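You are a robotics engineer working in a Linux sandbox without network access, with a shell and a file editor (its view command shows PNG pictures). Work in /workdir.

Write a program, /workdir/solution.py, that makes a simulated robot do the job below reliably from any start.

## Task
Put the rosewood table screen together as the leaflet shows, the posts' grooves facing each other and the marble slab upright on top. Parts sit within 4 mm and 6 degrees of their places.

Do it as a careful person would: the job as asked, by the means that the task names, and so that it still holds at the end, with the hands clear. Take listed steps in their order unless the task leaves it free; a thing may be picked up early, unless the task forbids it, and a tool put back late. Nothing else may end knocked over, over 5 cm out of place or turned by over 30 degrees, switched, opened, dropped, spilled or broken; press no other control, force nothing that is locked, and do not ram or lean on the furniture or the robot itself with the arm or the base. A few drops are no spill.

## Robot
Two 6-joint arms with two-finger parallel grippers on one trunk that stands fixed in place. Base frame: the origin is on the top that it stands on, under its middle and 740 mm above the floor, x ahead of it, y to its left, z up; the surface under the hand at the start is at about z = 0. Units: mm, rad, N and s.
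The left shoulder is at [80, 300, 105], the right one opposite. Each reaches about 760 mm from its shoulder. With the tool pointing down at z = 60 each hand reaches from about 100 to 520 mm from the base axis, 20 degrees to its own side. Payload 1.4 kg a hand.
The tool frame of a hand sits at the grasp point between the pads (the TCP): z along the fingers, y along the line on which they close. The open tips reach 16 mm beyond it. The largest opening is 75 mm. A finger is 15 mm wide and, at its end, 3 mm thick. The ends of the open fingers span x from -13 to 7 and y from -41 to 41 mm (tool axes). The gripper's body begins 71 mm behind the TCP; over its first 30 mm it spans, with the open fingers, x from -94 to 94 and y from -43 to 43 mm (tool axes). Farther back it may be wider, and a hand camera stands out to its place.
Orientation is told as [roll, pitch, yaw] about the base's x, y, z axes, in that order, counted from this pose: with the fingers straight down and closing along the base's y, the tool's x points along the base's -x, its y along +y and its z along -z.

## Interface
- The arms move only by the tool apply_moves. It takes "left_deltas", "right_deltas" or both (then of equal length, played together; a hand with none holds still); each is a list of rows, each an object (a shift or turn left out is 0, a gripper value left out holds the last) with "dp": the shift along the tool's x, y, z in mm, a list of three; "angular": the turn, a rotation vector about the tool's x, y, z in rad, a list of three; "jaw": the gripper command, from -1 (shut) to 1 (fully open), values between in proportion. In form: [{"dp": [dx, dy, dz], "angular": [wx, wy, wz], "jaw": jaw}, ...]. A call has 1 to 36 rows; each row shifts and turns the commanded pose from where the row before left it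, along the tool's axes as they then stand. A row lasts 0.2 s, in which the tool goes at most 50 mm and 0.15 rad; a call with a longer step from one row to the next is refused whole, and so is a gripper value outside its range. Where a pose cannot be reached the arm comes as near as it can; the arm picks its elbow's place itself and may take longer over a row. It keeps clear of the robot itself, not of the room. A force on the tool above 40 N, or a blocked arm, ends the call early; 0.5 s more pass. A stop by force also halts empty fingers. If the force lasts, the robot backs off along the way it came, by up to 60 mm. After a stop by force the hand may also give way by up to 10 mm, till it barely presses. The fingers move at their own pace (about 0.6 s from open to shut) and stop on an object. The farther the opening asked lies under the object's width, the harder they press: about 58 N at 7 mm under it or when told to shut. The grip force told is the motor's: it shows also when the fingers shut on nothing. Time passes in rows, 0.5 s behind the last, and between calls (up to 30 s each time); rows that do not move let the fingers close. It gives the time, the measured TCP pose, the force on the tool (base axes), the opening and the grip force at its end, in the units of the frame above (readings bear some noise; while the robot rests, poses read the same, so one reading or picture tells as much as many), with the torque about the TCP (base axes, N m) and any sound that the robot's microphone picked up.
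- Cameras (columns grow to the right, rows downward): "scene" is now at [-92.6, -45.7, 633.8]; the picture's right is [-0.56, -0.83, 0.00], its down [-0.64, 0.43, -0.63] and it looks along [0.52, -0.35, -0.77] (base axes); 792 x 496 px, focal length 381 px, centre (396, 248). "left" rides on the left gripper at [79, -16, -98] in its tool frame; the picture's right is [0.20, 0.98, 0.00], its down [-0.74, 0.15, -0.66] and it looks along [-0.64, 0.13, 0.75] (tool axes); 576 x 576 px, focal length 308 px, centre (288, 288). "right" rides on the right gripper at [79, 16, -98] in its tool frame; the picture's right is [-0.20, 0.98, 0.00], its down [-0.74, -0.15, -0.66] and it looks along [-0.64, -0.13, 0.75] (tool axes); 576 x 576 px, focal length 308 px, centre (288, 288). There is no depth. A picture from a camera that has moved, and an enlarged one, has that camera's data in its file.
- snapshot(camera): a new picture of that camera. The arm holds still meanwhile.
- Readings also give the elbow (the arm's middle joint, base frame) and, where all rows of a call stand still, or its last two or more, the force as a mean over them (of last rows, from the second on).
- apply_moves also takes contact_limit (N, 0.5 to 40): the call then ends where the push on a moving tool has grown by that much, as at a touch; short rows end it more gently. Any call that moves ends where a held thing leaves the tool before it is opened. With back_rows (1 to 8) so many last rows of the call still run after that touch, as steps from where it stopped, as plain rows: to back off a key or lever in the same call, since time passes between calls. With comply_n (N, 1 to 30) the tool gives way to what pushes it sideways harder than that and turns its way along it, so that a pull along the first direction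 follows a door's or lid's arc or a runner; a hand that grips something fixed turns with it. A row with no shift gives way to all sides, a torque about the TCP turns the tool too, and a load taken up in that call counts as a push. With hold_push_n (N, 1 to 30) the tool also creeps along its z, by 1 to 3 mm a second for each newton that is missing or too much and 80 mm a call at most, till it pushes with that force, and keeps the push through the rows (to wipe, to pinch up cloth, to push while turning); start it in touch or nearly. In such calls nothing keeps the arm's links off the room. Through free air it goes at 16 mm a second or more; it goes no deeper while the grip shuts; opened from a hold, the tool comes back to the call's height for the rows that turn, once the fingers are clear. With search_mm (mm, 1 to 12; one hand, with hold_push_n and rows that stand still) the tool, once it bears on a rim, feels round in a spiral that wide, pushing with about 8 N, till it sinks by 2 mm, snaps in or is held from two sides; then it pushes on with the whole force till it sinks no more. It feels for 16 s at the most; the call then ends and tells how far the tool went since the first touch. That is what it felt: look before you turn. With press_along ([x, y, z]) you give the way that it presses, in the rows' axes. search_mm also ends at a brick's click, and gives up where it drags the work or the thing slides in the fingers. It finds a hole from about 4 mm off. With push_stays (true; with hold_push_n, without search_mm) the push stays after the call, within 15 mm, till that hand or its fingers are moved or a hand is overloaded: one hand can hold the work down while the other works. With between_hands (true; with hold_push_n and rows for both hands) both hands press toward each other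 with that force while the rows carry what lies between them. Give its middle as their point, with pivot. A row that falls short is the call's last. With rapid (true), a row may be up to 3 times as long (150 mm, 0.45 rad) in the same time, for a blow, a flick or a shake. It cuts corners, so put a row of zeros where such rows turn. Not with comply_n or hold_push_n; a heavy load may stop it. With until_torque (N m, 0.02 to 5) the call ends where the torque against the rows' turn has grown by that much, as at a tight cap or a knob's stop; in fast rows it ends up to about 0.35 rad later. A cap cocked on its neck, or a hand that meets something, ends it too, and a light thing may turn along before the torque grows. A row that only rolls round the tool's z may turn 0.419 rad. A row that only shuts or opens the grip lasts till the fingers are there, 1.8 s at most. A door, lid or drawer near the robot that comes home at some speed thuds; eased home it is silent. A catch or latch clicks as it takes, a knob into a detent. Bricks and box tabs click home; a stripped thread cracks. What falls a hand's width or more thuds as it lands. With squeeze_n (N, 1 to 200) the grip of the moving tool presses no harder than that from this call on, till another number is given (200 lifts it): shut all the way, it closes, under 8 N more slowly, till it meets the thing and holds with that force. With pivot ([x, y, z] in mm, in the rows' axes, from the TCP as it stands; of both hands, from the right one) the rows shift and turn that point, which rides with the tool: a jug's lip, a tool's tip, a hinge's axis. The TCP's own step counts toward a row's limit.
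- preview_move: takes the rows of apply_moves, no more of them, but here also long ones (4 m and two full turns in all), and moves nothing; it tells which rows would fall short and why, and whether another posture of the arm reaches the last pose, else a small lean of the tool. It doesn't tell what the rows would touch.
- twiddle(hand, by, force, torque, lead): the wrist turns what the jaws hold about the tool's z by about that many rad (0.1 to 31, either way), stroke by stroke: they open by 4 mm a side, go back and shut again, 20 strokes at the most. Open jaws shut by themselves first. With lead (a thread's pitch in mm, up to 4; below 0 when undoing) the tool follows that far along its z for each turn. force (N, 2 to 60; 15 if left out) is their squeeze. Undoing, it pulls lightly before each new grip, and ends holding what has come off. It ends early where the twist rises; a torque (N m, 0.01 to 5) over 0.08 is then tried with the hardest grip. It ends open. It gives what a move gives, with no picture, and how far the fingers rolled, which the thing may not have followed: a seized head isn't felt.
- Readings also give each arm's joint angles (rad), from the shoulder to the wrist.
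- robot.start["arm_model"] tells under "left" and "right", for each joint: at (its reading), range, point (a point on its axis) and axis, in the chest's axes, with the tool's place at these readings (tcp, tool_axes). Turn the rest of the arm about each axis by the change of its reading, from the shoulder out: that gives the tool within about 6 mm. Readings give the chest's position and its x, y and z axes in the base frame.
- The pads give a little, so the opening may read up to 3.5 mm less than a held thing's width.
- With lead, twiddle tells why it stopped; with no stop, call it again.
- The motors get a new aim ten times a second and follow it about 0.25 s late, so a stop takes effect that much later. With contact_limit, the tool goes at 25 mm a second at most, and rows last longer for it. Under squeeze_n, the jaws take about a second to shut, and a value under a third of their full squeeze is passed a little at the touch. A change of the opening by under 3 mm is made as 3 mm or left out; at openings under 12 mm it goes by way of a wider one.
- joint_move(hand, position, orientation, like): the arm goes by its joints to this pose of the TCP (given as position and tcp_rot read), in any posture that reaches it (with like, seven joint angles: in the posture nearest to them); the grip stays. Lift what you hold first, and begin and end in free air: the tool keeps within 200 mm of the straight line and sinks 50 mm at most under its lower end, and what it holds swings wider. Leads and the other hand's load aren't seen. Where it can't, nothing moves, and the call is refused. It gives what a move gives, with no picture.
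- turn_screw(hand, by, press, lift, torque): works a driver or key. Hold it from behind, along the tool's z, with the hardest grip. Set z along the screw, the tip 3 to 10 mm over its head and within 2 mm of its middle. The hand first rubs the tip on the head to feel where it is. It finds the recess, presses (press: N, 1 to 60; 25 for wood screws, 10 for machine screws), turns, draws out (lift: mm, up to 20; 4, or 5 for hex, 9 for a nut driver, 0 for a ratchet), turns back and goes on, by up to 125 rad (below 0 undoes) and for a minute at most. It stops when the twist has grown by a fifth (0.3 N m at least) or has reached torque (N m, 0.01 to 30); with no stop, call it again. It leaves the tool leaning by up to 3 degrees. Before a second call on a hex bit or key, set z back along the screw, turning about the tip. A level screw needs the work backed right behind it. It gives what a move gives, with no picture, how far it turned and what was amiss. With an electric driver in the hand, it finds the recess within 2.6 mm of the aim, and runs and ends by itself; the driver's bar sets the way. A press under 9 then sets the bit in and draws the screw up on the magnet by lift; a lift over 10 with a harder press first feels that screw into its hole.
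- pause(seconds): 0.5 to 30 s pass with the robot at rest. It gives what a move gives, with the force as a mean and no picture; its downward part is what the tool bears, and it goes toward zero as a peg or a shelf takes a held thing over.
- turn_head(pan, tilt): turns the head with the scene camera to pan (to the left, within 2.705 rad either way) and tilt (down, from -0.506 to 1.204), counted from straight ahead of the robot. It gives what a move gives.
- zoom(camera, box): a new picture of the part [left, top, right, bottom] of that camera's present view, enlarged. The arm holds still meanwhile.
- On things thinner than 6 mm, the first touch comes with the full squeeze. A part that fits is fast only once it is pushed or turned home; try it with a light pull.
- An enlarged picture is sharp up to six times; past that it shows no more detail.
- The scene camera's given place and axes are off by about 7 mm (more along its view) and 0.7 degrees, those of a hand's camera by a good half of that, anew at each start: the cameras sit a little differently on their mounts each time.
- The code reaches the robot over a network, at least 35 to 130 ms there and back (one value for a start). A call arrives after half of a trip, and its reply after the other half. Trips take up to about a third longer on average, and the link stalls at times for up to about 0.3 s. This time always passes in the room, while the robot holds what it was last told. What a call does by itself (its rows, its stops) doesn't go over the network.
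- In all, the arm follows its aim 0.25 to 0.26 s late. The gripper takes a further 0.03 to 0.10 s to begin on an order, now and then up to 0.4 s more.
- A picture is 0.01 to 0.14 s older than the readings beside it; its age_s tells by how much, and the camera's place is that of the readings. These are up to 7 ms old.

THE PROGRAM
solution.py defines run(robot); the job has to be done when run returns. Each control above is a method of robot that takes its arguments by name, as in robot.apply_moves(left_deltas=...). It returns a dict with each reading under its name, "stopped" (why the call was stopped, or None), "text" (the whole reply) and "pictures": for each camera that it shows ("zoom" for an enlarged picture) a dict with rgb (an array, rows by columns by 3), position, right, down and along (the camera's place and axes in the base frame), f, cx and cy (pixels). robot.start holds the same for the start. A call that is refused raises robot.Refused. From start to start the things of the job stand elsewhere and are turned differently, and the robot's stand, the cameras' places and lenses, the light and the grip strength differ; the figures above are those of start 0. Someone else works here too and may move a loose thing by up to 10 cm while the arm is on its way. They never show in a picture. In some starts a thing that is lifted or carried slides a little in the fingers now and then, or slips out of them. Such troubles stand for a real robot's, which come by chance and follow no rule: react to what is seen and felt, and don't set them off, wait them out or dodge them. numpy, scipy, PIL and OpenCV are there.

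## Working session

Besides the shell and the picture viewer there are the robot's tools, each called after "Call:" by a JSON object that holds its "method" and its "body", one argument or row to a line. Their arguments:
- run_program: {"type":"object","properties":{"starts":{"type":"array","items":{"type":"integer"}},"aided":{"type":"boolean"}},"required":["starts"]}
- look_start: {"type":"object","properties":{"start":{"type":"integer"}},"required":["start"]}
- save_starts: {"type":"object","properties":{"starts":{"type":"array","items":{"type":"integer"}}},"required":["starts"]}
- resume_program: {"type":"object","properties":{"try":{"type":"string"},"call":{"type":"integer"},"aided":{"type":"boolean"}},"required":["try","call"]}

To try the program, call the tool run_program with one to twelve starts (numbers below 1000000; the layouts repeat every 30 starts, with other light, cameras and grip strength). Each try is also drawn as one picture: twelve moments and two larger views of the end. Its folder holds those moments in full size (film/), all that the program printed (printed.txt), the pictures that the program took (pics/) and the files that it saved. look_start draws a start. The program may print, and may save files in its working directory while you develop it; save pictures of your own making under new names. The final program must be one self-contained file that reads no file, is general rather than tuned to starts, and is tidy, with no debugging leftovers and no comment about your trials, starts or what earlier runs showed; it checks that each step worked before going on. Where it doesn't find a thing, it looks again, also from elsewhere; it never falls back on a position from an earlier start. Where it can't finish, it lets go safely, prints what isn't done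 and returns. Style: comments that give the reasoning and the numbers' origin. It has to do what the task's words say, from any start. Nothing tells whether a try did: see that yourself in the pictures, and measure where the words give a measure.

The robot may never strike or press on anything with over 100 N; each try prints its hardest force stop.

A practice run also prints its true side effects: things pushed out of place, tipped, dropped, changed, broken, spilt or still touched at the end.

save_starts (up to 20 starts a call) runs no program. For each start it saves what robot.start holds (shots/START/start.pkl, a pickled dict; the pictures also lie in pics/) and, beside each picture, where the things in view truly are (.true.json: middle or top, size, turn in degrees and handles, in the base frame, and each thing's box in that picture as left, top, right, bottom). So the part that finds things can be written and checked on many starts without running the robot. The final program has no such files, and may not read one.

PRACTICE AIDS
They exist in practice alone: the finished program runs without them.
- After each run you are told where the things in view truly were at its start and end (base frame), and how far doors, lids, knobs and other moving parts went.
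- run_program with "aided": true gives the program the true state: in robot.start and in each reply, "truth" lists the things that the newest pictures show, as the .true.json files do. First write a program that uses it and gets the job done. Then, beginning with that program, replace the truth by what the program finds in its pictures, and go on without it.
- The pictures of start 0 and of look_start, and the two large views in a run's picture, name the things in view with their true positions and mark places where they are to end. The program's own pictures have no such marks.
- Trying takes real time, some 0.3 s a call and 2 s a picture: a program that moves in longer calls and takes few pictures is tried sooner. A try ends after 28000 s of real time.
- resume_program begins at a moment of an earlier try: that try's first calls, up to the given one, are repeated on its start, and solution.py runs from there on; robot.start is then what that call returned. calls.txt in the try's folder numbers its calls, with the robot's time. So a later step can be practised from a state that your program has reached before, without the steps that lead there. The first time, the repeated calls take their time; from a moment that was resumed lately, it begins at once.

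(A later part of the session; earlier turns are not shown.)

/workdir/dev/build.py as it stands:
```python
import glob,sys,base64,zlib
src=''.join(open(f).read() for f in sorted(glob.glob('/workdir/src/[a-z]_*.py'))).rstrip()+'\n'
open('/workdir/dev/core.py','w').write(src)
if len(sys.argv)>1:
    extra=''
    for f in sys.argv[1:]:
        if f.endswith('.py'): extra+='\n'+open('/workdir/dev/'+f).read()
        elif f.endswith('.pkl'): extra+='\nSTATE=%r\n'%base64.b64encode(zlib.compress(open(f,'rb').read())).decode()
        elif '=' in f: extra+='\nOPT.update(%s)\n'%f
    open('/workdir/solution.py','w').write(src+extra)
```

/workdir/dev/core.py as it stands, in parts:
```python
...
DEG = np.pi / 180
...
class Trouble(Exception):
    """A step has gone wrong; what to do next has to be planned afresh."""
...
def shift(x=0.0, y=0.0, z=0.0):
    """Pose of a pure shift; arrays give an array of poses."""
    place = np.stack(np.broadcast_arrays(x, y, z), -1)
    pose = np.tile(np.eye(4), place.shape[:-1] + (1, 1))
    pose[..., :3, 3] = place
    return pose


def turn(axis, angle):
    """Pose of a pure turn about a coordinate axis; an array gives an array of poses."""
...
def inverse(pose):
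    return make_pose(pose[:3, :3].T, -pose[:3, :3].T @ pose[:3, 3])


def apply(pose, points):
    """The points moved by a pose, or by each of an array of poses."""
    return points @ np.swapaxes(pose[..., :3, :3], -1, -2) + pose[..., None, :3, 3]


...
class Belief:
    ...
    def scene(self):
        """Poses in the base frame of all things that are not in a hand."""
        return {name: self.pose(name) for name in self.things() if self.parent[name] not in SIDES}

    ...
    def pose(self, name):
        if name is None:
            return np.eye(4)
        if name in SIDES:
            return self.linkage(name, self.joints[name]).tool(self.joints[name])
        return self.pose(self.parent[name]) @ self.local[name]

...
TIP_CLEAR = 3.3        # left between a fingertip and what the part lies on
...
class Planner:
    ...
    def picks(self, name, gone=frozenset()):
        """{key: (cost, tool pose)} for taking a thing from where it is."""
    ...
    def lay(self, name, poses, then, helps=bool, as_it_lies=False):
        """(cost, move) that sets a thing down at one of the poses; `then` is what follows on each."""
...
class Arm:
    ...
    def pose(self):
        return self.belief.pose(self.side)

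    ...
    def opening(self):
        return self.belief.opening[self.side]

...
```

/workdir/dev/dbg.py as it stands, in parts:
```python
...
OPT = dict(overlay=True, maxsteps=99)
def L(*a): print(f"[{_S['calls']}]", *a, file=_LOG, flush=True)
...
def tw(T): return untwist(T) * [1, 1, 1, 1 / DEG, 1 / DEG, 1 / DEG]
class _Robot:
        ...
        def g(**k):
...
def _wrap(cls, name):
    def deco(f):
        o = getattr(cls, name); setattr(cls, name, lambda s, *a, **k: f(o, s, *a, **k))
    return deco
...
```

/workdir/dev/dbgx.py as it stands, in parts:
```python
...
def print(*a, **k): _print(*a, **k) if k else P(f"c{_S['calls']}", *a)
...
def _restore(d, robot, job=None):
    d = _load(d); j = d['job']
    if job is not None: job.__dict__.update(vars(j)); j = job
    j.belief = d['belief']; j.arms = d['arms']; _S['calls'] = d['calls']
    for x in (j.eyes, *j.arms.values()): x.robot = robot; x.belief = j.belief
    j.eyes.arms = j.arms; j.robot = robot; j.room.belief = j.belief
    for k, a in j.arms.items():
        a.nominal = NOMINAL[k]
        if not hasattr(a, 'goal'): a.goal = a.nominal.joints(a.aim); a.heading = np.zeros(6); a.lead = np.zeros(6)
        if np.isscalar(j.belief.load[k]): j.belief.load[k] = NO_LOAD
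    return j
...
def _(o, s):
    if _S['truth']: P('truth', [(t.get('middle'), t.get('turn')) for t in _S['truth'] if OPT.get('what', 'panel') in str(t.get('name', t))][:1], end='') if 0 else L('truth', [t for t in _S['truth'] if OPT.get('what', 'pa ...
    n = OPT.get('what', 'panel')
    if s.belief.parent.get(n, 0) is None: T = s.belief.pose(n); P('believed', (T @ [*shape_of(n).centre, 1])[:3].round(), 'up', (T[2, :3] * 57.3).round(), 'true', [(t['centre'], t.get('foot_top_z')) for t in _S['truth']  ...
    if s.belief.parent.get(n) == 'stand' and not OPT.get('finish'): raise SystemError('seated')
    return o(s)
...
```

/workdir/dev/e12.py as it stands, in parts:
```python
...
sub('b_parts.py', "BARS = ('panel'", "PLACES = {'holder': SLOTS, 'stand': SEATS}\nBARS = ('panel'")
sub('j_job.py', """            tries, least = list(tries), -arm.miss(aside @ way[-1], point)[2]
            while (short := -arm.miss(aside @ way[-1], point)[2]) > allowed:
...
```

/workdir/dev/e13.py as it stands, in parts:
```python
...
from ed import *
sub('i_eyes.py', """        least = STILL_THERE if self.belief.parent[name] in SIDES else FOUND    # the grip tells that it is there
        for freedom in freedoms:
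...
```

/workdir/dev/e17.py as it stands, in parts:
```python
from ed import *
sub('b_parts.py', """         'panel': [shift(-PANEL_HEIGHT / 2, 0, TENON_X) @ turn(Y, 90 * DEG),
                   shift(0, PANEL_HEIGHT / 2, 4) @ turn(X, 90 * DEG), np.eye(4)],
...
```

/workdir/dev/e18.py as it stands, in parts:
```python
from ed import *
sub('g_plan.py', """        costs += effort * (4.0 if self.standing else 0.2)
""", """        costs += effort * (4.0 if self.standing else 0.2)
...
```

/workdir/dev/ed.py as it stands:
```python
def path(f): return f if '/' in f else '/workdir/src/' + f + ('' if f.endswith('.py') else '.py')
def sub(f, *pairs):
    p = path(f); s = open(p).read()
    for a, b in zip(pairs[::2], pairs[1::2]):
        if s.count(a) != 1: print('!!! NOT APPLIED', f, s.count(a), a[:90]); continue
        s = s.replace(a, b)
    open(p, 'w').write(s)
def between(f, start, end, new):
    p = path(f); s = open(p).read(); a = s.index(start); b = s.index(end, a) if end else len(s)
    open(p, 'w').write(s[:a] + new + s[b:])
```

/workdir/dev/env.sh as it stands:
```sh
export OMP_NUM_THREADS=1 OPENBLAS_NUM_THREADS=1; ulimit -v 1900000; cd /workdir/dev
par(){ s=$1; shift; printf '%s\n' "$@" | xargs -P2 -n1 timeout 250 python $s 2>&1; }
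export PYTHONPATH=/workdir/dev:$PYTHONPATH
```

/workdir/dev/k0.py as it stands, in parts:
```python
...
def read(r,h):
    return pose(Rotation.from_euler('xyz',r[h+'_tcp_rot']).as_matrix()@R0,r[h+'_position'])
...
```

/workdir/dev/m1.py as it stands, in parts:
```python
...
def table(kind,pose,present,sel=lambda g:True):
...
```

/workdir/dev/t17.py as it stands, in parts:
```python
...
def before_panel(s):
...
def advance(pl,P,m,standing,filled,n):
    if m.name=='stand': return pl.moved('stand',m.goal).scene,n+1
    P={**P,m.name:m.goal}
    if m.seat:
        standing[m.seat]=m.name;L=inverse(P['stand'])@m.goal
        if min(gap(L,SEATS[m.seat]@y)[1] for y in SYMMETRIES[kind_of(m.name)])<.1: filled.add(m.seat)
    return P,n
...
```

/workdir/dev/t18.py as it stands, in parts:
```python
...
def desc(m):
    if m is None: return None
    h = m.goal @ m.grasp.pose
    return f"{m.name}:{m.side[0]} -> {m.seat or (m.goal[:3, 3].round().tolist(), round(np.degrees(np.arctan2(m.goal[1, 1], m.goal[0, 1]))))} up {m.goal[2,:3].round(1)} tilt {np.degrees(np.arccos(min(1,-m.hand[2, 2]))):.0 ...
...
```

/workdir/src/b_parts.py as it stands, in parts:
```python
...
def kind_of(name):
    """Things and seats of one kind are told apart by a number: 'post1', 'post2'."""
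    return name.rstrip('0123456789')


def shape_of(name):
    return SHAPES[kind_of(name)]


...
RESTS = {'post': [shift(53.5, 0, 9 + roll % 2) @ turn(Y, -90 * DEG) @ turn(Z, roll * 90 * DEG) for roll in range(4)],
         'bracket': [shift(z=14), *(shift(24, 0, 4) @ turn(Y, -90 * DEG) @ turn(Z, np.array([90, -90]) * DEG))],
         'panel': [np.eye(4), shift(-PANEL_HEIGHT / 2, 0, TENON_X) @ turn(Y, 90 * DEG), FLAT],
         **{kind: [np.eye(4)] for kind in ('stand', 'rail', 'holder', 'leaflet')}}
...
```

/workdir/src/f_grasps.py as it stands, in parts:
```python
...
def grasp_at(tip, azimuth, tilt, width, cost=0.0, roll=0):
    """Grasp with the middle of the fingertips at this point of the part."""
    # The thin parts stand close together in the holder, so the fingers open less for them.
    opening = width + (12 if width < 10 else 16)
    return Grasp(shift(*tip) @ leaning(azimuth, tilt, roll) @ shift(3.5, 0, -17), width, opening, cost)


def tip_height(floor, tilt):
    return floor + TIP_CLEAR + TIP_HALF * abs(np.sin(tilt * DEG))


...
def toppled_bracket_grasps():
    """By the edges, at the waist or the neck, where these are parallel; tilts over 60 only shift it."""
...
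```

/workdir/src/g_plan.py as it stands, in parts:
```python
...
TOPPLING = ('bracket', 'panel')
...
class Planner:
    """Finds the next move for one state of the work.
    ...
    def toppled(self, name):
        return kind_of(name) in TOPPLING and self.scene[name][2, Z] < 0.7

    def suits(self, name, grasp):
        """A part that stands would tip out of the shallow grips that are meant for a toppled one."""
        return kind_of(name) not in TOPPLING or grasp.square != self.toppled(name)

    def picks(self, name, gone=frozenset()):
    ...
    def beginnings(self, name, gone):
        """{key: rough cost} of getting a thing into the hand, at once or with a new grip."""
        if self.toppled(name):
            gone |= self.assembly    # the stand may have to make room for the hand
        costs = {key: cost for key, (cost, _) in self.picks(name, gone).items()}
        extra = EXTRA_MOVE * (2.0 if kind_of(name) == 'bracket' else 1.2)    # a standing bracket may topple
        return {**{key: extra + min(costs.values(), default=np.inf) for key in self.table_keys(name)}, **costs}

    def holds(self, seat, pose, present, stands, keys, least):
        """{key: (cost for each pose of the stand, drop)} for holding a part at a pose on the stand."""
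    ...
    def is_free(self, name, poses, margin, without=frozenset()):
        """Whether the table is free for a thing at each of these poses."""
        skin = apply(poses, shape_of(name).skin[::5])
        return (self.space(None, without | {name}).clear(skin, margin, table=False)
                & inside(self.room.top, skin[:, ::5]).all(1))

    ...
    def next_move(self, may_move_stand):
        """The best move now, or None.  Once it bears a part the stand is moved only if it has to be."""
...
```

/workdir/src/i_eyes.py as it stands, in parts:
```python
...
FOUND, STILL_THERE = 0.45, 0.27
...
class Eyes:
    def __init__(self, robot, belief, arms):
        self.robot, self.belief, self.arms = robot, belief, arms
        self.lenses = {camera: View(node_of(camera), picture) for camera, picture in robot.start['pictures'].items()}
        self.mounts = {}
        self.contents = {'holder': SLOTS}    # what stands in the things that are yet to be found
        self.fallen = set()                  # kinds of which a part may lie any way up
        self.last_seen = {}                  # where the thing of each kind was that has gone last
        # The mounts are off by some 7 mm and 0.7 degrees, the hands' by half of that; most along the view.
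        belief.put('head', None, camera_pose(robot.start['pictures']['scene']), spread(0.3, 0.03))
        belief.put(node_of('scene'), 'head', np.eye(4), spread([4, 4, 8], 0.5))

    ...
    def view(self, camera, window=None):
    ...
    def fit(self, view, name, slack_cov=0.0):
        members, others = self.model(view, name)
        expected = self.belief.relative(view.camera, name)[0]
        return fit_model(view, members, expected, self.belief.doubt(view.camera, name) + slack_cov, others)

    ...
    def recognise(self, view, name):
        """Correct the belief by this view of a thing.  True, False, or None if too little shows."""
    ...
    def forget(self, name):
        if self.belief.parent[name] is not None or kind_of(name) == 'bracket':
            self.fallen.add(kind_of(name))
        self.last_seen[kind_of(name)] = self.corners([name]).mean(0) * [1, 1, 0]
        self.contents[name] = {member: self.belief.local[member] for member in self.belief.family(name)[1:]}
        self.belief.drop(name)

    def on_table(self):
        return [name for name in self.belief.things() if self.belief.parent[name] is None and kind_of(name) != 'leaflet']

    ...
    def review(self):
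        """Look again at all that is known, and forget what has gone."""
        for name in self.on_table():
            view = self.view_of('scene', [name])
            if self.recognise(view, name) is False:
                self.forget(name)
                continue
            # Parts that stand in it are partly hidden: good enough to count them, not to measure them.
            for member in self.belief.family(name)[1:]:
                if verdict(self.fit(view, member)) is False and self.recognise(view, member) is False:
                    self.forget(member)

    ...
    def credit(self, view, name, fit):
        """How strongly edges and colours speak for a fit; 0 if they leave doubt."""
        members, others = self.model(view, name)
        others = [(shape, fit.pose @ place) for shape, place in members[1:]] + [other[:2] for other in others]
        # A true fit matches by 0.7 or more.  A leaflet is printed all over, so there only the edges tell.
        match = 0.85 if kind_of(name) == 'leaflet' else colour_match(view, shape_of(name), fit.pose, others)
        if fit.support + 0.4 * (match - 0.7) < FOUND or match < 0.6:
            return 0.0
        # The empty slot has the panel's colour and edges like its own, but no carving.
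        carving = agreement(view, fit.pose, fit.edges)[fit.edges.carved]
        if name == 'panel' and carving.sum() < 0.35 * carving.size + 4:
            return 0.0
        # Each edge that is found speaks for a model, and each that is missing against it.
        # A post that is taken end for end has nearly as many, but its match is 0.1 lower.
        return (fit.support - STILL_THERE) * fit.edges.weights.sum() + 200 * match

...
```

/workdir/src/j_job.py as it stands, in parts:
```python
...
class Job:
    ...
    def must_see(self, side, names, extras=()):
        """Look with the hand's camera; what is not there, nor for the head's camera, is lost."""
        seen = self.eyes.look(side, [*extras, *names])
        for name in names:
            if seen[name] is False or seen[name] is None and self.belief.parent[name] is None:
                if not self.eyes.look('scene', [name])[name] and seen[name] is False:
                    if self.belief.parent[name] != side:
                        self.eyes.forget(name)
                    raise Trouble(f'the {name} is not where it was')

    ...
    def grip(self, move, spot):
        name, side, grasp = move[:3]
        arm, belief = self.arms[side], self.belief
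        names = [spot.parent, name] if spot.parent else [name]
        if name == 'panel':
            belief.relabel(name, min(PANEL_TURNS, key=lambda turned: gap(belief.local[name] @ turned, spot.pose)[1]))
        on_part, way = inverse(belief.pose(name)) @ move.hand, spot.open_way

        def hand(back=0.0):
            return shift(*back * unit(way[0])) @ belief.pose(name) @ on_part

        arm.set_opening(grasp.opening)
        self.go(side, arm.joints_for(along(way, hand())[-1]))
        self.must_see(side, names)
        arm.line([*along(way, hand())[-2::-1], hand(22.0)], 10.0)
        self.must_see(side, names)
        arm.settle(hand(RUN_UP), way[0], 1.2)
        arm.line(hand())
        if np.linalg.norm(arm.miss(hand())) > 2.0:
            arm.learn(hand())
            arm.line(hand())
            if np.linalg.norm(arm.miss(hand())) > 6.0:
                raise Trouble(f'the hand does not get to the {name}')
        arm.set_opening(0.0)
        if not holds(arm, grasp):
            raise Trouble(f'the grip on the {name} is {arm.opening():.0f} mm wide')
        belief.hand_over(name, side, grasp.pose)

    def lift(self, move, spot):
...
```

```bash
cd /workdir/dev; . ./env.sh; cat > e20.py <<'E'
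from ed import *
sub('b_parts.py', """         'bracket': [shift(z=14), *(shift(24, 0, 4) @ turn(Y, -90 * DEG) @ turn(Z, np.array([90, -90]) * DEG))],
""", """         'bracket': [shift(z=14)] + [shift(24, 0, height) @ turn(Y, -90 * DEG) @ turn(Z, roll * DEG)
                                     for roll, height in ((90, 4), (-90, 4), (180, 18))],
""")
sub('g_plan.py', """        return kind_of(name) not in TOPPLING or grasp.square != self.toppled(name)
""", """        if self.toppled(name):
            return not (grasp.square and name == 'panel')    # on end, these would have the hand level
        return grasp.square or kind_of(name) not in TOPPLING
""")
sub('j_job.py', """        on_part, way = inverse(belief.pose(name)) @ move.hand, spot.open_way
""", """        # Of a thin part that lies flat the fingers get only the upper edge, unless they touch the table.
        flat = kind_of(name) in TOPPLING and abs(belief.pose(name)[2, Y]) > 0.7
        on_part, way = inverse(belief.pose(name)) @ shift(z=-TIP_CLEAR * flat) @ move.hand, spot.open_way
""", """                    if self.belief.parent[name] != side:
                        self.eyes.forget(name)
""", """                    if self.belief.parent[name] != side:
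                        self.eyes.refute(name)
""", """        if not holds(arm, grasp):
            raise Trouble(f'the grip""", """        if not holds(arm, grasp):
            if belief.parent[name] is None and arm.opening() < 3.0:
                self.eyes.refute(name)
            raise Trouble(f'the grip""")
sub('i_eyes.py', """        self.last_seen = {}                  # where the thing of each kind was that has gone last
""", """        self.last_seen = {}                  # where the thing of each kind was that has gone last
        self.mirages = np.zeros((0, 3))      # middles of things that were not there after all
""", """    def on_table(self):
""", """    def refute(self, name):
        \"\"\"Forget a thing that is not where it was believed to be; what was seen there may deceive again.\"\"\"
        self.mirages = np.vstack([self.mirages, apply(self.belief.pose(name), shape_of(name).centre[None])])
        self.forget(name)

    def on_table(self):
""", """            if self.recognise(view, name) is False:
                self.forget(name)
                continue
""", """            if self.recognise(view, name) is False:
                self.refute(name)
                continue
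""", """        if fit.support + 0.4 * (match - 0.7) < FOUND or match < 0.6:
            return 0.0
""", """        # Colour makes up for the faint edges of dark wood; the light parts look just like their holder.
        colour = 0.4 * (match - 0.7) * (kind_of(name) not in TOPPLING)
        middle = apply(self.belief.pose(view.camera) @ fit.pose, shape_of(name).centre[None])
        deceived = min((np.linalg.norm(self.mirages - middle, axis=1) < 25).sum(), 3)
        if fit.support + colour < FOUND + 0.04 * deceived or match < 0.6:
            return 0.0
""")
E
python e20.py; python build.py; grep -h "credit \(panel\|bracket\)" ../runs/05[0-3]*/log.txt | awk '{print substr($3,1,1), $5, $7}' | sort -k2 -n | awk '$2>0.3' | tr '\n' ';'; echo; grep -h "credit \(post\|rail\|stand\|holder\)" ../runs/04[7-9]*/log.txt ../runs/053*/log.txt | awk '$11>0{printf "%s %.2f\n", substr($3,1,2), $5+0.4*($7-0.7)}' | sort -k2 -n | head -30 | tr '\n' ';'
cat > t20.py <<'E'
# offline: a bracket lying on its edge or flat somewhere; can the planner finish it?
import time,sys,pickle,os
from t17 import *
def go(s,seed,rest):
    P,standing,filled,room=before_panel(s);rnd=np.random.default_rng(seed)
    seat=list(standing)[-1];name=standing.pop(seat);filled.discard(seat)
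    pl=Planner(room,P,standing,filled,[]);spots=room.spots(20)@RESTS['bracket'][rest]
    mid=(P['holder'][:2,3]+P['stand'][:2,3])/2
    spots=spots[np.linalg.norm(spots[:,:2,3]-mid,axis=1)<220];spots=spots[pl.is_free(name,spots,30.0)]
    P={**P,name:spots[rnd.integers(len(spots))]};out=[];t=time.time();n=0
    for it in range(6):
        if len(filled)==6: break
        pl=Planner(room,P,standing,filled,[]);m=pl.next_move(n<4)
        if m is None: out.append('STUCK');break
        out.append(desc(m));P,n=advance(pl,P,m,standing,filled,n)
    print(s,rest,'%.0fs'%(time.time()-t),' '.join(out).replace('stand','S').replace('bracket','b'),flush=True)
for s in map(int,sys.argv[2:]): go(s,s,int(sys.argv[1]))
E
echo; (python t20.py 3 0 1 2 3 4 5 6 7 8 9 12 13 > /tmp/a.txt &  python t20.py 1 0 1 2 3 4 5 6 7 8 9 12 13 > /tmp/b.txt; wait); cat /tmp/a.txt /tmp/b.txt
```

```text
p 0.31 1.00;p 0.32 0.91;b 0.35 1.00;p 0.35 0.74;p 0.35 0.74;p 0.35 0.76;p 0.36 0.74;p 0.36 0.75;p 0.36 0.75;b 0.37 1.00;p 0.38 0.73;b 0.42 1.00;b 0.43 1.00;p 0.46 0.79;p 0.47 1.00;p 0.52 0.90;p 0.53 1.00;p 0.59 0.91;p 0.60 0.88;p 0.61 1.00;p 0.66 0.92;p 0.66 0.98;p 0.66 1.00;p 0.67 1.00;p 0.68 0.97;p 0.68 1.00;p 0.68 1.00;p 0.69 0.94;p 0.69 0.95;p 0.69 0.95;p 0.69 0.95;p 0.69 0.96;p 0.69 0.96;
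po 0.45;po 0.46;po 0.46;po 0.46;ra 0.46;ra 0.46;ra 0.46;ra 0.46;ra 0.46;po 0.47;ra 0.47;ra 0.47;ra 0.47;ho 0.48;ho 0.48;ra 0.48;po 0.49;ra 0.49;ho 0.50;ra 0.50;ra 0.50;ra 0.50;ho 0.51;po 0.51;ra 0.51;ra 0.51;ra 0.51;po 0.52;po 0.52;po 0.52;
0 3 5s STUCK
1 3 5s STUCK
2 3 4s STUCK
3 3 7s STUCK
4 3 1s b4:r>(130,-10,150)t50 b4:rt0
5 3 1s b4:l>(160,50,-135)t50 b4:rt0
6 3 1s b3:r>(160,-100,135)t50 b3:rt0
7 3 5s STUCK
8 3 1s b4:r>(130,80,150)t65 b4:rt0
9 3 19s b4:r>(130,-70,30)t50 STUCK
12 3 1s b4:r>(340,-220,90)t50 b4:rt0
13 3 5s STUCK
0 1 1s b4:r>(250,-490,180)t44 b4:rt0
1 1 7s S:r>(380,-100,0)t44 b4:r>(250,-250,-45)t68 b4:lt55
2 1 5s b4:r>(340,44,180)t0 b4:r>(190,-460,150)t44 b4:rt0
3 1 8s b4:l>(196,147,15)t0 b4:l>(130,80,120)t48 b4:rt55
4 1 8s b4:r>(226,-377,165)t0 b4:r>(250,-430,180)t59 b4:rt0
5 1 10s b4:r>(137,86,-105)t20 b4:r>(160,80,0)t59 b4:rt0
6 1 9s b3:r>(184,-107,-165)t0 b3:r>(190,-100,-90)t51 b3:rt0
7 1 7s b4:r>(286,-347,165)t20 b4:r>(280,-370,-165)t59 b4:rt0
8 1 1s b4:r>(220,-460,165)t52 b4:rt0
9 1 29s b4:r>(220,-316,180)t0 b4:r>(250,-310,-45)t59 S:r>(320,-160,-0)t44 b4:r>(250,-340,60)t0 b4:rt0
12 1 6s b4:r>(304,-310,90)t0 b4:r>(280,-280,-135)t52 b4:rt0
13 1 6s STUCK
```

```bash
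cd /workdir/dev; . ./env.sh; cat > e21.py <<'E'
from ed import *
between('f_grasps.py', 'def toppled_bracket_grasps', 'def bar_grasps', '''def toppled_bracket_grasps():
    """On its edge it is taken by the faces; flat, by the waist or the neck, where its edges are parallel.

    Tilts over 60 serve only to shift it.
    """
    places = ((6.2, 23, 23.6), (12.2, 47, 11.8))    # x and z of the fingertips, and the width there
    stances = ((51, 0), (55, 0), (59, 0), (44, 180), (48, 180), (52, 180), (68, 0), (90, 0), (90, 180), (110, 0))
    grasps = [grasp_at((x, side * -tip_height(-4, 90 - tilt), z + np.clip((tilt - 60) / 4, 0, 7)),
                       side * 90, tilt, width, 3.0, roll)
              for x, z, width in places for side in (1, -1) for tilt, roll in stances]
    grasps += [grasp_at((7, 0, 28), 0, tilt, 8, 3.0, roll) for tilt, roll in stances]
    return [grasp._replace(square=False) for grasp in grasps]


''')
E
python e21.py; python build.py; (python t20.py 3 0 1 2 3 7 9 13 > /tmp/a.txt &  python t20.py 2 0 1 2 3 4 5 9 13 > /tmp/b.txt; wait); cat /tmp/a.txt /tmp/b.txt
```

```text
0 3 7s b4:r>(400,-76,-153)t0 b4:r>(400,-70,105)t55 b4:rt0
1 3 7s b4:r>(292,-319,177)t0 b4:r>(280,-340,60)t50 b4:rt0
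2 3 4s STUCK
3 3 8s b4:l>(207,127,162)t0 b4:l>(310,110,0)t55 b4:rt55
7 3 6s b4:r>(322,-349,177)t0 b4:r>(310,-370,60)t50 b4:rt0
9 3 20s b4:r>(130,-70,30)t50 STUCK
13 3 5s b4:r>(303,-454,132)t0 b4:r>(250,-490,-120)t50 b4:rt0
0 2 1s b4:r>(250,-430,105)t44 b4:rt0
1 2 1s b4:r>(250,-340,135)t51 b4:rt0
2 2 5s b4:r>(322,41,-30)t0 b4:r>(310,-280,135)t52 b4:rt0
3 2 9s b4:l>(166,163,-15)t0 b4:r>(130,-100,120)t44 b4:rt55
4 2 9s b4:r>(151,-58,-60)t0 b4:r>(130,-100,-165)t59 b4:rt0
5 2 10s b4:l>(184,110,-90)t0 b4:l>(160,80,-15)t52 b4:rt0
9 2 25s b4:r>(214,-317,15)t20 b4:r>(250,-340,45)t68 S:l>(320,-200,15)t44 b4:rt10
13 2 5s b4:r>(298,-511,150)t0 b4:r>(310,-520,90)t68 b4:rt0
```

```bash
cd /workdir/dev; . ./env.sh; sed -i "s/if n in t\['name'\]/if kind_of(n) in t['name'] and t['centre'][2] < 45/" xdrop.py; cat dbg.py xdrop.py > dbgx.py; python build.py dbgx.py maxtroubles=5 "drops=[]" parked=1 stock=1 maxsteps=8 "what='bracket3'" ../runs/053_start157/state_420.pkl
```

```text
(no output)
```

Call:
{"method": "resume_program", "body": {
  "try": "053_start157",
  "call": 458,
  "aided": true
}}

```text
start 157: the program ran to its end; ended at 710 s after 14 calls; force stops 0; side effects: none; picture: runs/054_start157/film.png
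truly, at the start (base frame, mm): screen stand middle [276.0, -239.0, 14.0], turned 75.0 degrees; grooved post middle [172.0, -434.0, 9.0], turned 95.0 degrees; grooved post middle [274.0, -437.0, 9.0], turned 78.0 degrees; carved bracket middle [146.0, 56.0, 46.0], turned -163.0 degrees; carved bracket middle [157.0, 17.0, 46.0], turned -163.0 degrees; carved bracket middle [169.0, -21.0, 46.0], turned -163.0 degrees; carved bracket middle [180.0, -59.0, 46.0], turned -163.0 degrees; carved panel middle [209.0, 12.0, 25.0], turned -73.0 degrees; cross rail middle [376.0, -465.0, 8.0], turned 63.0 degrees; marble slab middle [253.0, 25.0, 89.0], turned -73.0 degrees; small block middle [378.0, 275.0, 11.0], turned 10.0 degrees; large cap block middle [413.0, 360.0, 18.0], turned -82.0 degrees; small block middle [388.0, 210.0, 11.0], turned -76.0 degrees; small block middle [306.0, 307.0, 11.0], turned -87.0 degrees; small block middle [306.0, 239.0, 11.0], turned -99.0 degrees; small block middle [306.0, 375.0, 11.0], turned -6.0 degrees
truly, at the end (base frame, mm): screen stand middle [318.0, -226.0, 14.0], turned -13.0 degrees; grooved post middle [242.0, -207.0, 82.0], turned -13.0 degrees; grooved post middle [394.0, -244.0, 82.0], turned 166.0 degrees; carved bracket middle [146.0, 55.0, 46.0], turned -163.0 degrees; carved bracket middle [43.0, -82.0, 18.0], turned 11.0 degrees; carved bracket middle [235.0, -235.0, 53.0], turned -103.0 degrees; carved bracket middle [386.0, -272.0, 53.0], turned -103.0 degrees; carved panel middle [209.0, 12.0, 25.0], turned -73.0 degrees; cross rail middle [376.0, -465.0, 8.0], turned 63.0 degrees; marble slab middle [253.0, 25.0, 89.0], turned -73.0 degrees; small block middle [306.0, 375.0, 11.0], turned -6.0 degrees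; small block middle [306.0, 307.0, 11.0], turned -87.0 degrees; column plinth middle [328.0, 500.0, 69.0], turned -90.0 degrees; large cap block middle [413.0, 360.0, 18.0], turned -82.0 degrees; small block middle [306.0, 239.0, 11.0], turned -99.0 degrees; small block middle [378.0, 275.0, 11.0], turned 10.0 degrees
EXC AttributeError("'Eyes' object has no attribute 'mirages'")
c434   File "solution.py", line 2998, in _
    r = o(s, view, name, fit); L(f'    credit {name} support {fit.support:.2f} match {_S["match"]:.2f} size {fit.edges.weights.sum():.0f} -> {r:.0f}'); return r
  File "solution.py", line 2210, in credit
    deceived = min((np.linalg.norm(self.mirages - middle, axis=1) < 25).sum(), 3)
                                   ^^^^^^^^^^^^


end calls 434 pics 7 real 412s sim 710s
```

```bash
cd /workdir/dev; . ./env.sh; python - <<'E'
s=open('dbg.py').read()
if 'mirages' not in s:
    s=s.replace("    j.eyes.arms = j.arms;","    j.eyes.__dict__.setdefault('mirages', np.zeros((0, 3))); j.eyes.arms = j.arms;")
    open('dbg.py','w').write(s)
E
grep -c mirages dbg.py; cat dbg.py xdrop.py > dbgx.py; python build.py dbgx.py maxtroubles=5 "drops=[]" parked=1 stock=1 maxsteps=8 "what='bracket3'" ../runs/053_start157/state_420.pkl; python -c "import ast;ast.parse(open('/workdir/solution.py').read())"
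```

```text
1
```

Call:
{"method": "resume_program", "body": {
  "try": "053_start157",
  "call": 458,
  "aided": true
}}

```text
start 157: the program ran to its end; ended at 1084 s after 312 calls; force stops 0; side effects: none; picture: runs/055_start157/film.png
truly, at the start (base frame, mm): screen stand middle [276.0, -239.0, 14.0], turned 75.0 degrees; grooved post middle [172.0, -434.0, 9.0], turned 95.0 degrees; grooved post middle [274.0, -437.0, 9.0], turned 78.0 degrees; carved bracket middle [146.0, 56.0, 46.0], turned -163.0 degrees; carved bracket middle [157.0, 17.0, 46.0], turned -163.0 degrees; carved bracket middle [169.0, -21.0, 46.0], turned -163.0 degrees; carved bracket middle [180.0, -59.0, 46.0], turned -163.0 degrees; carved panel middle [209.0, 12.0, 25.0], turned -73.0 degrees; cross rail middle [376.0, -465.0, 8.0], turned 63.0 degrees; marble slab middle [253.0, 25.0, 89.0], turned -73.0 degrees; small block middle [378.0, 275.0, 11.0], turned 10.0 degrees; large cap block middle [413.0, 360.0, 18.0], turned -82.0 degrees; small block middle [388.0, 210.0, 11.0], turned -76.0 degrees; small block middle [306.0, 307.0, 11.0], turned -87.0 degrees; small block middle [306.0, 239.0, 11.0], turned -99.0 degrees; small block middle [306.0, 375.0, 11.0], turned -6.0 degrees
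truly, at the end (base frame, mm): screen stand middle [317.0, -226.0, 14.0], turned -13.0 degrees; grooved post middle [241.0, -209.0, 82.0], turned -13.0 degrees; grooved post middle [393.0, -244.0, 82.0], turned 166.0 degrees; carved bracket middle [248.0, -180.0, 53.0], turned 77.0 degrees; carved bracket middle [43.0, -82.0, 18.0], turned 11.0 degrees; carved bracket middle [235.0, -237.0, 53.0], turned -103.0 degrees; carved bracket middle [386.0, -272.0, 53.0], turned -103.0 degrees; carved panel middle [209.0, 12.0, 25.0], turned -73.0 degrees; cross rail middle [376.0, -465.0, 8.0], turned 63.0 degrees; marble slab middle [253.0, 25.0, 89.0], turned -73.0 degrees; small block middle [306.0, 375.0, 11.0], turned -6.0 degrees; small block middle [238.0, 375.0, 11.0], turned -83.0 degrees; small block middle [306.0, 307.0, 11.0], turned -87.0 degrees; small block middle [238.0, 307.0, 11.0], turned 5.0 degrees; column plinth middle [328.0, 500.0, 69.0], turned -90.0 degrees; large cap block middle [413.0, 360.0, 18.0], turned -82.0 degrees
c552 Trouble: the bracket3 is not where it was.
believed [ 44. -81.  18.] up [-57.   0.  -0.] true [([43.0, -82.0, 18.0], [0.0, 36.0])]
c587 Trouble: no way is found to go on.
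believed [ 44. -80.  18.] up [-57.  -0.   0.] true [([43.0, -82.0, 18.0], [0.0, 36.0])]
c627 Trouble: no way is found to go on.
believed [ 31. -79.  38.] up [-0. -0. 57.] true [([43.0, -82.0, 18.0], [0.0, 36.0])]
c681 Trouble: the grip on the bracket3 is 0 mm wide.
believed [ 44. -80.  18.] up [-57.  -0.   0.] true [([43.0, -82.0, 18.0], [0.0, 36.0])]
c732 Trouble: no way is found to go on.
EXC SystemError('max troubles')
b4l> b4r b3r> None None b3r> None
end calls 732 pics 181 real 596s sim 1084s
```

```bash
cd /workdir/dev; . ./env.sh; cat > xlean.py <<'E'

# --- experiment: stand a bracket on the table again and again, and log its lean at the release
_R = np.random.default_rng(5)
@_wrap(Planner, 'next_move')
def _(o, s, *a):
    name = OPT['what']
    if _S['n'] == 1 or s.toppled(name) or s.scene[name][2, 3] > 17: 
        m = o(s, *a); _S['seq'].append('(plan)'); return m
    for _ in range(8):
        poses = s.room.spots(30) @ RESTS['bracket'][0]
        poses = poses[s.is_free(name, poses, 55.0)]; poses = poses[_R.permutation(len(poses))[:300]]
        keys = list(s.picks(name)); keep = [keys[i] for i in _R.permutation(len(keys))[:3]]
        all_ = s.known_picks[name, frozenset()]; s.known_picks[name, frozenset()] = {k: all_[k] for k in keep}
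        m = s.lay(name, poses, np.linalg.norm(poses[:, :2, 3] - [150, -60], axis=1) / 60)[1]
        s.known_picks[name, frozenset()] = all_
        if m: return m
@_wrap(Job, 'let_go')
def _(o, s, move, spot):
    if spot.parent is not None: return o(s, move, spot)
    arm = s.arms[move.side]; held = s.belief.local[move.name].copy(); so = arm.set_opening
    lean = lambda: tw(inverse(spot.pose) @ arm.pose() @ held)
    a = lean(); g = move.grasp.pose
    def opening(w):
        b = lean(); so(w); c = lean()
        _S['lean'] = f"{move.side[0]} tip {(g @ [-3.5, 0, 17, 1])[[0, 2]].round()} dir {np.degrees(np.arctan2(g[0, 2], -g[2, 2])):.0f} cam {np.sign(g[0, 0]):.0f} pressed {a[[0, 2, 3, 4]]} eased {b[[0, 1, 2, 3, 4]]} open {c[[0, 1, 2, 3, 4]]}"
    arm.set_opening = opening
    try: r = o(s, move, spot); L('LEAN', _S['lean'], 'after', tw(inverse(spot.pose) @ s.belief.pose(move.name))[[0, 1, 5]]); return r
    except Trouble: P('TOPPLED', _S['lean']); raise
    finally: del arm.set_opening
E
cat dbg.py xlean.py > dbgl.py; python build.py dbgl.py maxtroubles=6 maxsteps=36 "what='bracket3'" MOST_STEPS=200 ../runs/053_start157/state_420.pkl
```

```text
(no output)
```

Call:
{"method": "resume_program", "body": {
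  "try": "053_start157",
  "call": 420,
  "aided": true
}}

```text
start 157: the program ran to its end; ended at 1978 s after 1069 calls; force stops 0; side effects: none; picture: runs/056_start157/film.png
truly, at the start (base frame, mm): screen stand middle [276.0, -239.0, 14.0], turned 75.0 degrees; grooved post middle [172.0, -434.0, 9.0], turned 95.0 degrees; grooved post middle [274.0, -437.0, 9.0], turned 78.0 degrees; carved bracket middle [146.0, 56.0, 46.0], turned -163.0 degrees; carved bracket middle [157.0, 17.0, 46.0], turned -163.0 degrees; carved bracket middle [169.0, -21.0, 46.0], turned -163.0 degrees; carved bracket middle [180.0, -59.0, 46.0], turned -163.0 degrees; carved panel middle [209.0, 12.0, 25.0], turned -73.0 degrees; cross rail middle [376.0, -465.0, 8.0], turned 63.0 degrees; marble slab middle [253.0, 25.0, 89.0], turned -73.0 degrees; small block middle [378.0, 275.0, 11.0], turned 10.0 degrees; large cap block middle [413.0, 360.0, 18.0], turned -82.0 degrees; small block middle [388.0, 210.0, 11.0], turned -76.0 degrees; small block middle [306.0, 307.0, 11.0], turned -87.0 degrees; small block middle [306.0, 239.0, 11.0], turned -99.0 degrees; small block middle [306.0, 375.0, 11.0], turned -6.0 degrees
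truly, at the end (base frame, mm): screen stand middle [317.0, -226.0, 14.0], turned -13.0 degrees; grooved post middle [241.0, -208.0, 82.0], turned -13.0 degrees; grooved post middle [393.0, -244.0, 82.0], turned 166.0 degrees; carved bracket middle [248.0, -180.0, 53.0], turned 77.0 degrees; carved bracket middle [100.0, -130.0, 39.0], turned -151.0 degrees; carved bracket middle [235.0, -236.0, 53.0], turned -103.0 degrees; carved bracket middle [386.0, -272.0, 53.0], turned -103.0 degrees; carved panel middle [209.0, 12.0, 25.0], turned -73.0 degrees; marble slab middle [253.0, 25.0, 89.0], turned -73.0 degrees; slotted holder middle [205.0, 11.0, 11.0], turned -73.0 degrees; small block middle [306.0, 375.0, 11.0], turned -6.0 degrees; small block middle [238.0, 375.0, 11.0], turned -83.0 degrees; small block middle [306.0, 307.0, 11.0], turned -87.0 degrees; small block middle [238.0, 307.0, 11.0], turned 5.0 degrees; column plinth middle [328.0, 500.0, 69.0], turned -90.0 degrees; large cap block middle [413.0, 360.0, 18.0], turned -82.0 degrees
c829 Trouble: the bracket3 is not where it was.
TOPPLED r tip [ 8. 30.] dir 24 cam -1 pressed [-0.1  0.6 -0.1  2. ] eased [-0.2  0.2  0.7 -0.3  2.1] open [-0.7  0.5  0.8 -0.3  2. ]
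c1227 Trouble: the bracket3 is not where it was.
EXC SystemError('max steps')
b3l> (plan) b4l> (plan) b4r (plan) b3r> (plan) b3r> (plan) b3r> (plan) b3r> (plan)
end calls 1489 pics 309 real 1553s sim 1978s
```

```bash
cd /workdir/dev; grep -h "LEAN\|TOPPLED\|Trouble" ../runs/056_start157/log.txt | cut -c1-170; ./lg 56_start157 800 832 "  at |credit|stand True|holder True|rail True|post. True" | cut -c1-130 | tail -12;  ./lg 56_start157 1205 1250 "  at |credit|stand True|holder True|rail True|post. True" | cut -c1-130 | head -32
```

```text
[454] LEAN l tip [ 4. 30.] dir 10 cam 1 pressed [ 0.7  1.6 -0.2  2.1] eased [ 0.8  0.   2.1 -0.2  2.2] open [ 0.5  0.1  2.1 -0.2  2.2] after [ 0.3  0.8 -0.5]
[482] LEAN l tip [ 8. 30.] dir 42 cam -1 pressed [ 2.6  0.  -0.1  1.6] eased [ 4.1  1.5  0.5 -0.1  1.3] open [4.4 1.8 0.6 0.  1.3] after [3.3 3.2 0.2]
[516] LEAN r tip [ 8. 50.] dir -10 cam 1 pressed [-0.2 -0.   0.1  2.1] eased [-0.1  0.4  0.1  0.3  2.1] open [-0.5  0.5  0.2  0.4  2.3] after [-1.4  0.8  0.8]
[543] LEAN r tip [ 6. 42.] dir -0 cam 1 pressed [-0.1  0.3 -0.1  2.2] eased [ 0.5 -0.1  0.8 -0.   2.4] open [ 0.6 -0.1  0.9 -0.1  2.3] after [-0.6  0.8  0.8]
[570] LEAN r tip [ 6. 42.] dir 10 cam 1 pressed [-0.2  0.4 -0.1  2.3] eased [ 0.1 -0.6  0.7  0.   2.1] open [ 0.5 -0.4  0.5  0.2  2.4] after [-0.9  0.   1.1]
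[599] LEAN r tip [ 8. 30.] dir 12 cam -1 pressed [ 0.5  0.3 -0.1  2.1] eased [0.1 0.7 0.6 0.1 2.3] open [-0.4  0.8  0.3  0.1  2.3] after [-2.4 -0.5  0.3]
[628] LEAN r tip [12. 50.] dir 8 cam -1 pressed [-0.2  0.1  0.1  2. ] eased [0.5 1.2 0.5 0.1 2.1] open [0.6 1.2 0.4 0.1 2. ] after [-1.6  0.3  0.2]
[655] LEAN r tip [ 8. 20.] dir 12 cam -1 pressed [-0.   0.6 -0.2  1.8] eased [-0.3 -0.9  1.  -0.2  1.7] open [-0.  -0.7  1.3 -0.2  1.7] after [-1.1 -1.6  0. ]
[683] LEAN r tip [ 8. 30.] dir 34 cam -1 pressed [ 0.2  0.6 -0.   2. ] eased [-0.2  0.5  0.9  0.   2. ] open [-0.4  1.3  0.8  0.1  2.1] after [-1.4  0.2 -0.6]
[711] LEAN r tip [ 8. 20.] dir 34 cam -1 pressed [ 1.9  0.2 -0.1  1.6] eased [ 2.1 -1.9  0.7 -0.2  1.5] open [ 2.3 -1.2  0.5 -0.2  1.6] after [ 1.3 -1.5  0.5]
[738] LEAN r tip [ 8. 20.] dir 24 cam -1 pressed [ 0.6  0.6 -0.   2.2] eased [ 0.9 -0.6  0.8  0.   2.3] open [ 0.9 -0.6  0.9  0.   2.3] after [-1.2 -0.6 -0. ]
[765] LEAN r tip [ 8. 30.] dir 12 cam -1 pressed [-0.3  0.2 -0.1  2. ] eased [-1.   0.1  1.  -0.4  2.1] open [-1.1 -0.1  1.  -0.3  2.1] after [-2.8 -0.3  0.6]
[794] LEAN r tip [ 8. 30.] dir 48 cam -1 pressed [ 2.3  0.4 -0.1  1.8] eased [ 3.  -3.4  0.6 -0.2  1.8] open [ 3.6 -2.7  0.2 -0.2  2. ] after [ 2.1 -3.8 -0.9]
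[822] LEAN r tip [ 8. 40.] dir 34 cam -1 pressed [-1.5  0.2  0.1  2. ] eased [-1.   0.6  0.5  0.1  2. ] open [-1.8  1.6  0.6  0.4  1.9] after [5.5 3.8 0.9]
[829] ## c829 Trouble: the bracket3 is not where it was.
[876] LEAN l tip [ 8. 50.] dir 10 cam 1 pressed [-0.3 -0.   0.   2.2] eased [-0.6 -1.   0.3  0.   2.3] open [-0.9 -0.8  0.3  0.   2.2] after [-3.1 -0.2 -1.4]
[944] LEAN r tip [ 7. 28.] dir 110 cam 1 pressed [-2.2  0.2  0.2  2.1] eased [-2.8  1.2  0.5  0.4  2.2] open [-2.6  1.1  0.5  0.4  2.2] after [-0.   1.4  0. ]
[974] LEAN r tip [ 8. 20.] dir 55 cam -1 pressed [ 0.4  0.2 -0.2  1.8] eased [ 0.6 -0.8  0.6 -0.2  1.8] open [ 0.6 -0.8  0.6 -0.2  1.8] after [-0.6 -1.6 -1.3]
[1004] LEAN r tip [ 8. 40.] dir -10 cam -1 pressed [0.7 0.6 0.1 1.9] eased [ 1.1 -1.3  0.7  0.   2.1] open [ 1.6 -1.3  0.9  0.1  2.1] after [-0.3 -1.1  0.7]
[1031] LEAN r tip [ 8. 30.] dir 12 cam -1 pressed [-0.1  0.6  0.   2.1] eased [-0.5  0.7  0.9  0.1  2.2] open [-0.5  0.5  0.9 -0.1  2.3] after [-1.2 -1.  -0.4]
[1058] LEAN r tip [ 8. 20.] dir 12 cam -1 pressed [ 0.3  0.3 -0.1  2.1] eased [-1.7 -0.5  0.6 -0.1  2.4] open [-1.6 -0.2  1.1 -0.1  2.4] after [-2.4 -0.5  0. ]
[1085] LEAN r tip [ 8. 30.] dir 24 cam -1 pressed [0.4 0.  0.1 2.2] eased [0.7 0.2 0.4 0.1 2.3] open [0.8 0.1 0.3 0.1 2.3] after [-1.1 -0.9 -0.5]
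[1115] LEAN r tip [ 8. 40.] dir 24 cam -1 pressed [ 0.5  0.2 -0.2  2.2] eased [ 0.   0.6  0.5 -0.1  2.5] open [-0.   0.4  0.7 -0.2  2.4] after [-2.4 -0.5  0.3]
[1144] LEAN r tip [ 8. 30.] dir 34 cam -1 pressed [1.  0.3 0.1 2.1] eased [1.2 0.4 0.2 0.1 2.1] open [ 1.3 -0.2  0.6  0.   2.1] after [-0.5 -0.7 -0.6]
[1171] LEAN r tip [ 8. 30.] dir 48 cam -1 pressed [ 0.4  0.4 -0.2  2.1] eased [ 0.4 -0.7  0.1 -0.   2.2] open [ 0.7 -0.5  0.7  0.1  2.1] after [-0.5 -1.   0.4]
[1199] LEAN r tip [ 8. 40.] dir 12 cam -1 pressed [-0.7  0.4  0.1  2. ] eased [-1.1 -0.4  0.5  0.   2.1] open [-1.3 -0.2  0.3  0.   2. ] after [-0.5 -0.9 -0.4]
[1227] ## TOPPLED r tip [ 8. 30.] dir 24 cam -1 pressed [-0.1  0.6 -0.1  2. ] eased [-0.2  0.2  0.7 -0.3  2.1] open [-0.7  0.5  0.8 -0.3  2. ]
[1227] ## c1227 Trouble: the bracket3 is not where it was.
[1280] LEAN r tip [ 7. 28.] dir 110 cam 1 pressed [-2.8  0.5  0.1  1.9] eased [-2.9 -1.3  1.3  0.2  2. ] open [-4.  -0.7  1.3  0.5  2. ] after [-0.1 -0.2  0. ]
[1308] LEAN r tip [ 8. 20.] dir 55 cam -1 pressed [-0.   0.2 -0.1  1.7] eased [-0.5  0.5  0.2  0.   1.3] open [ 0.1  0.2  0.5 -0.   1.3] after [0.  0.5 0.6]
[1340] LEAN r tip [ 8. 20.] dir 42 cam -1 pressed [ 0.3 -0.2 -0.2  1.9] eased [-0.4 -2.5 -0.3 -0.1  1.8] open [-0.5 -2.6 -0.3 -0.1  1.8] after [-0.9 -3.5 -0.3]
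[1371] LEAN r tip [ 8. 30.] dir 42 cam -1 pressed [ 1.7  0.2 -0.3  1.6] eased [ 2.3 -2.2  0.6 -0.1  1.4] open [ 2.8 -1.7  0.8 -0.2  1.4] after [ 0.5 -1.6  1.1]
[1401] LEAN r tip [ 8. 30.] dir 34 cam -1 pressed [-1.2  0.7 -0.1  2.2] eased [-1.9 -0.4  0.6 -0.1  2.3] open [-2.2 -0.3  0.6 -0.1  2.3] after [-1.2 -0.9  0.1]
[1429] LEAN r tip [12. 50.] dir 22 cam -1 pressed [ 0.3 -0.   0.1  2. ] eased [-0.3  0.1 -0.1  0.1  2.1] open [-0.5  0.1 -0.1  0.1  2.2] after [-1.6 -0.4 -0.4]
[1456] LEAN r tip [ 8. 30.] dir 0 cam -1 pressed [0.8 0.5 0.2 1.9] eased [-0.3 -1.3  0.7  0.1  2.3] open [-0.2 -1.1  0.8  0.1  2.1] after [-0.8 -1.8 -0.5]
[1489] LEAN r tip [12. 50.] dir 15 cam -1 pressed [0.8 0.4 0.3 1.9] eased [0.6 1.7 0.5 0.3 1.9] open [0.6 1.7 0.5 0.3 1.9] after [ 0.1  0.9 -0.3]
[816] settled [-1.2 -0.2 -0.9] rot [-0.1 -0.1 -0.2] F [-0.5 0.4 1.6]
[817] line to [98.2 -130.2 63.6] miss [1.7 -0.3 -2.7] F [-0.2 1. 6.9] w 7.2
[818] line to [96.5 -129.9 66.3] miss [-0.6 0.1 -0.3] F [-0.8 -1.2 -1.7] w 7.2
[819] jaw 20 -> 20.2
[820] line to [107.3 -127.1 83. ] miss [0.7 0.1 2.1] F [-0.5 -0.8 -0.8] w 20.2
[821] line to [130.8 -120.7 119.6] miss [0.6 0.6 2.7] F [-1.7 -2.1 -1.5] w 20.2
[822] fit 100 c822 r bracket3 True 0.28/0.26 sh0.78 f 779 [5.9 4.5 0.4 0.1 -0. 1. ]
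[822] LEAN r tip [8. 40.] dir 34 cam -1 pressed [-1.5 0.2 0.1 2. ] eased [-1. 0.6 0.5 0.1 2. ] open [-1.8 1.6 0.6 0.4 1.9] after [
[823] jaw 20 -> 20.2
[828] fit 101 c828 r bracket3 False 0.11/0.29 sh1.00 f 1316 [-0.2 0. -0. -0. -0. 0.3]
[829] fit 102 c829 s bracket3 False 0.13/0.27 sh0.45 f 1971 [1. 0.9 -0. 0. -0. -0. ]
[829] ## c829 Trouble: the bracket3 is not where it was.
[1205] fit 204 c1205 r bracket3 True 0.69/0.69 sh1.00 f 769 [0.1 -0.1 -0. 0. -0.1 0. ]
[1206] line to [97.1 -131.3 70.2] miss [0.6 -0.6 0.4] F [0.9 0.5 0.5] w 20.2
[1206] settled [0.6 -0.6 0.4] rot [-0.1 -0.2 -0.3] F [0.9 0.5 0.5]
[1207] line to [97.1 -131.3 58.2] miss [0.1 -0.2 -0.5] F [-0.1 0.5 1.6] w 20.2
[1208] jaw 0.0 -> 6.8
[1209] line to [97. -131.1 84.4] miss [-0.2 1.6 0.3] F [-1. -0.7 -2.7] w 6.8
[1210] line to [97. -131.1 92.4] miss [-0.5 -0. -0.6] F [-0.7 -1.1 -0.6] w 6.8
[1211] fit 205 c1211 r bracket3 True 0.68/0.68/0.67 sh0.59 f 710 [0.5 0.1 0.2 0.2 -0.6 -0. ]
[1214] fit 206 c1214 r bracket3 True 0.70/0.69/0.70 sh0.59 f 728 [0. -0. -0. -0. -0.2 -0. ]
[1215] line to [97.7 -130.5 87.2] miss [-0.4 0.9 -0.1] F [-1.6 1. 0.8] w 6.8
[1216] fit 207 c1216 r bracket3 True 0.68/0.68/0.70 sh0.59 f 731 [-0. -0. 0. -0. -0.1 -0. ]
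[1217] line to [99.2 -130.1 66.5] miss [-0.3 -1.4 0. ] F [-1.8 0.9 1.4] w 6.8
[1217] settled [-0.5 -1.6 0. ] rot [0.1 0.2 -0.2] F [-1.8 0.9 1.4]
[1219] fit 208 c1219 r bracket3 True 0.66/0.67/0.67 sh0.59 f 725 [-0.1 0. 0.2 0. -0.1 0. ]
[1220] line to [99.2 -130.1 66.4] miss [0.6 0.5 0.5] F [0.2 -1.5 -0.2] w 6.8
[1220] settled [0.6 0.5 0.5] rot [-0.1 0. -0.1] F [0.2 -1.5 -0.2]
[1221] line to [99.2 -130.1 55.9] miss [0.3 -0.8 -3.1] F [-1.6 0.7 5.7] w 6.8
[1222] line to [98.9 -129.3 59. ] miss [-0.1 0.4 -0.1] F [-0.1 -2.1 -1.5] w 6.8
[1223] jaw 20 -> 20.2
[1224] line to [98.9 -129.3 79. ] miss [0.4 1.6 -0.3] F [0. 1.7 -1.1] w 20.2
[1225] line to [98.9 -129.3 123. ] miss [0.2 0.8 0.4] F [0.3 -1.4 0.6] w 20.2
[1226] fit 209 c1226 r bracket3 False 0.22/0.23 sh1.00 f 786 [-2.1 4.9 -0.2 -0.1 0. 1.1]
[1227] fit 210 c1227 s bracket3 False 0.02 sh0.50 f 1980 [-0.8 -0.5 -0. -0. 0. -0. ]
[1227] ## TOPPLED r tip [8. 30.] dir 24 cam -1 pressed [-0.1 0.6 -0.1 2. ] eased [-0.2 0.2 0.7 -0.3 2.1] open [-0.7 0.5 0.8 -0.3 2
[1227] ## c1227 Trouble: the bracket3 is not where it was.
[1230] ## take stock
[1240] fit 214 c1240 s bracket3 id 0.35 sh1.00 f 1980 [0.2 -17.8 8.3 -8. 0.1 5.4]
[1241] fit 215 c1241 s bracket3 id 0.23 sh1.00 f 1991 [3.4 1.5 5.8 -3.1 -6.2 -1.5]
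[1242] fit 216 c1242 s bracket3 id 0.26 sh0.97 f 1980 [0.1 -0.9 -0.3 -1.5 0.1 0.5]
[1245] fit 217 c1245 s bracket3 id 0.23 sh0.97 f 1991 [0.8 1.4 1. 1.4 -1.8 -2.4]
[1246] fit 218 c1246 s bracket3 id 0.30 sh0.76 f 1971 [-2.1 0.5 -1.4 -0.7 0.2 -0.3]
[1247] fit 219 c1247 s bracket3 id 0.17 sh1.00 f 1991 [0.5 -0.4 0. 0.1 -0. 0.6]
```

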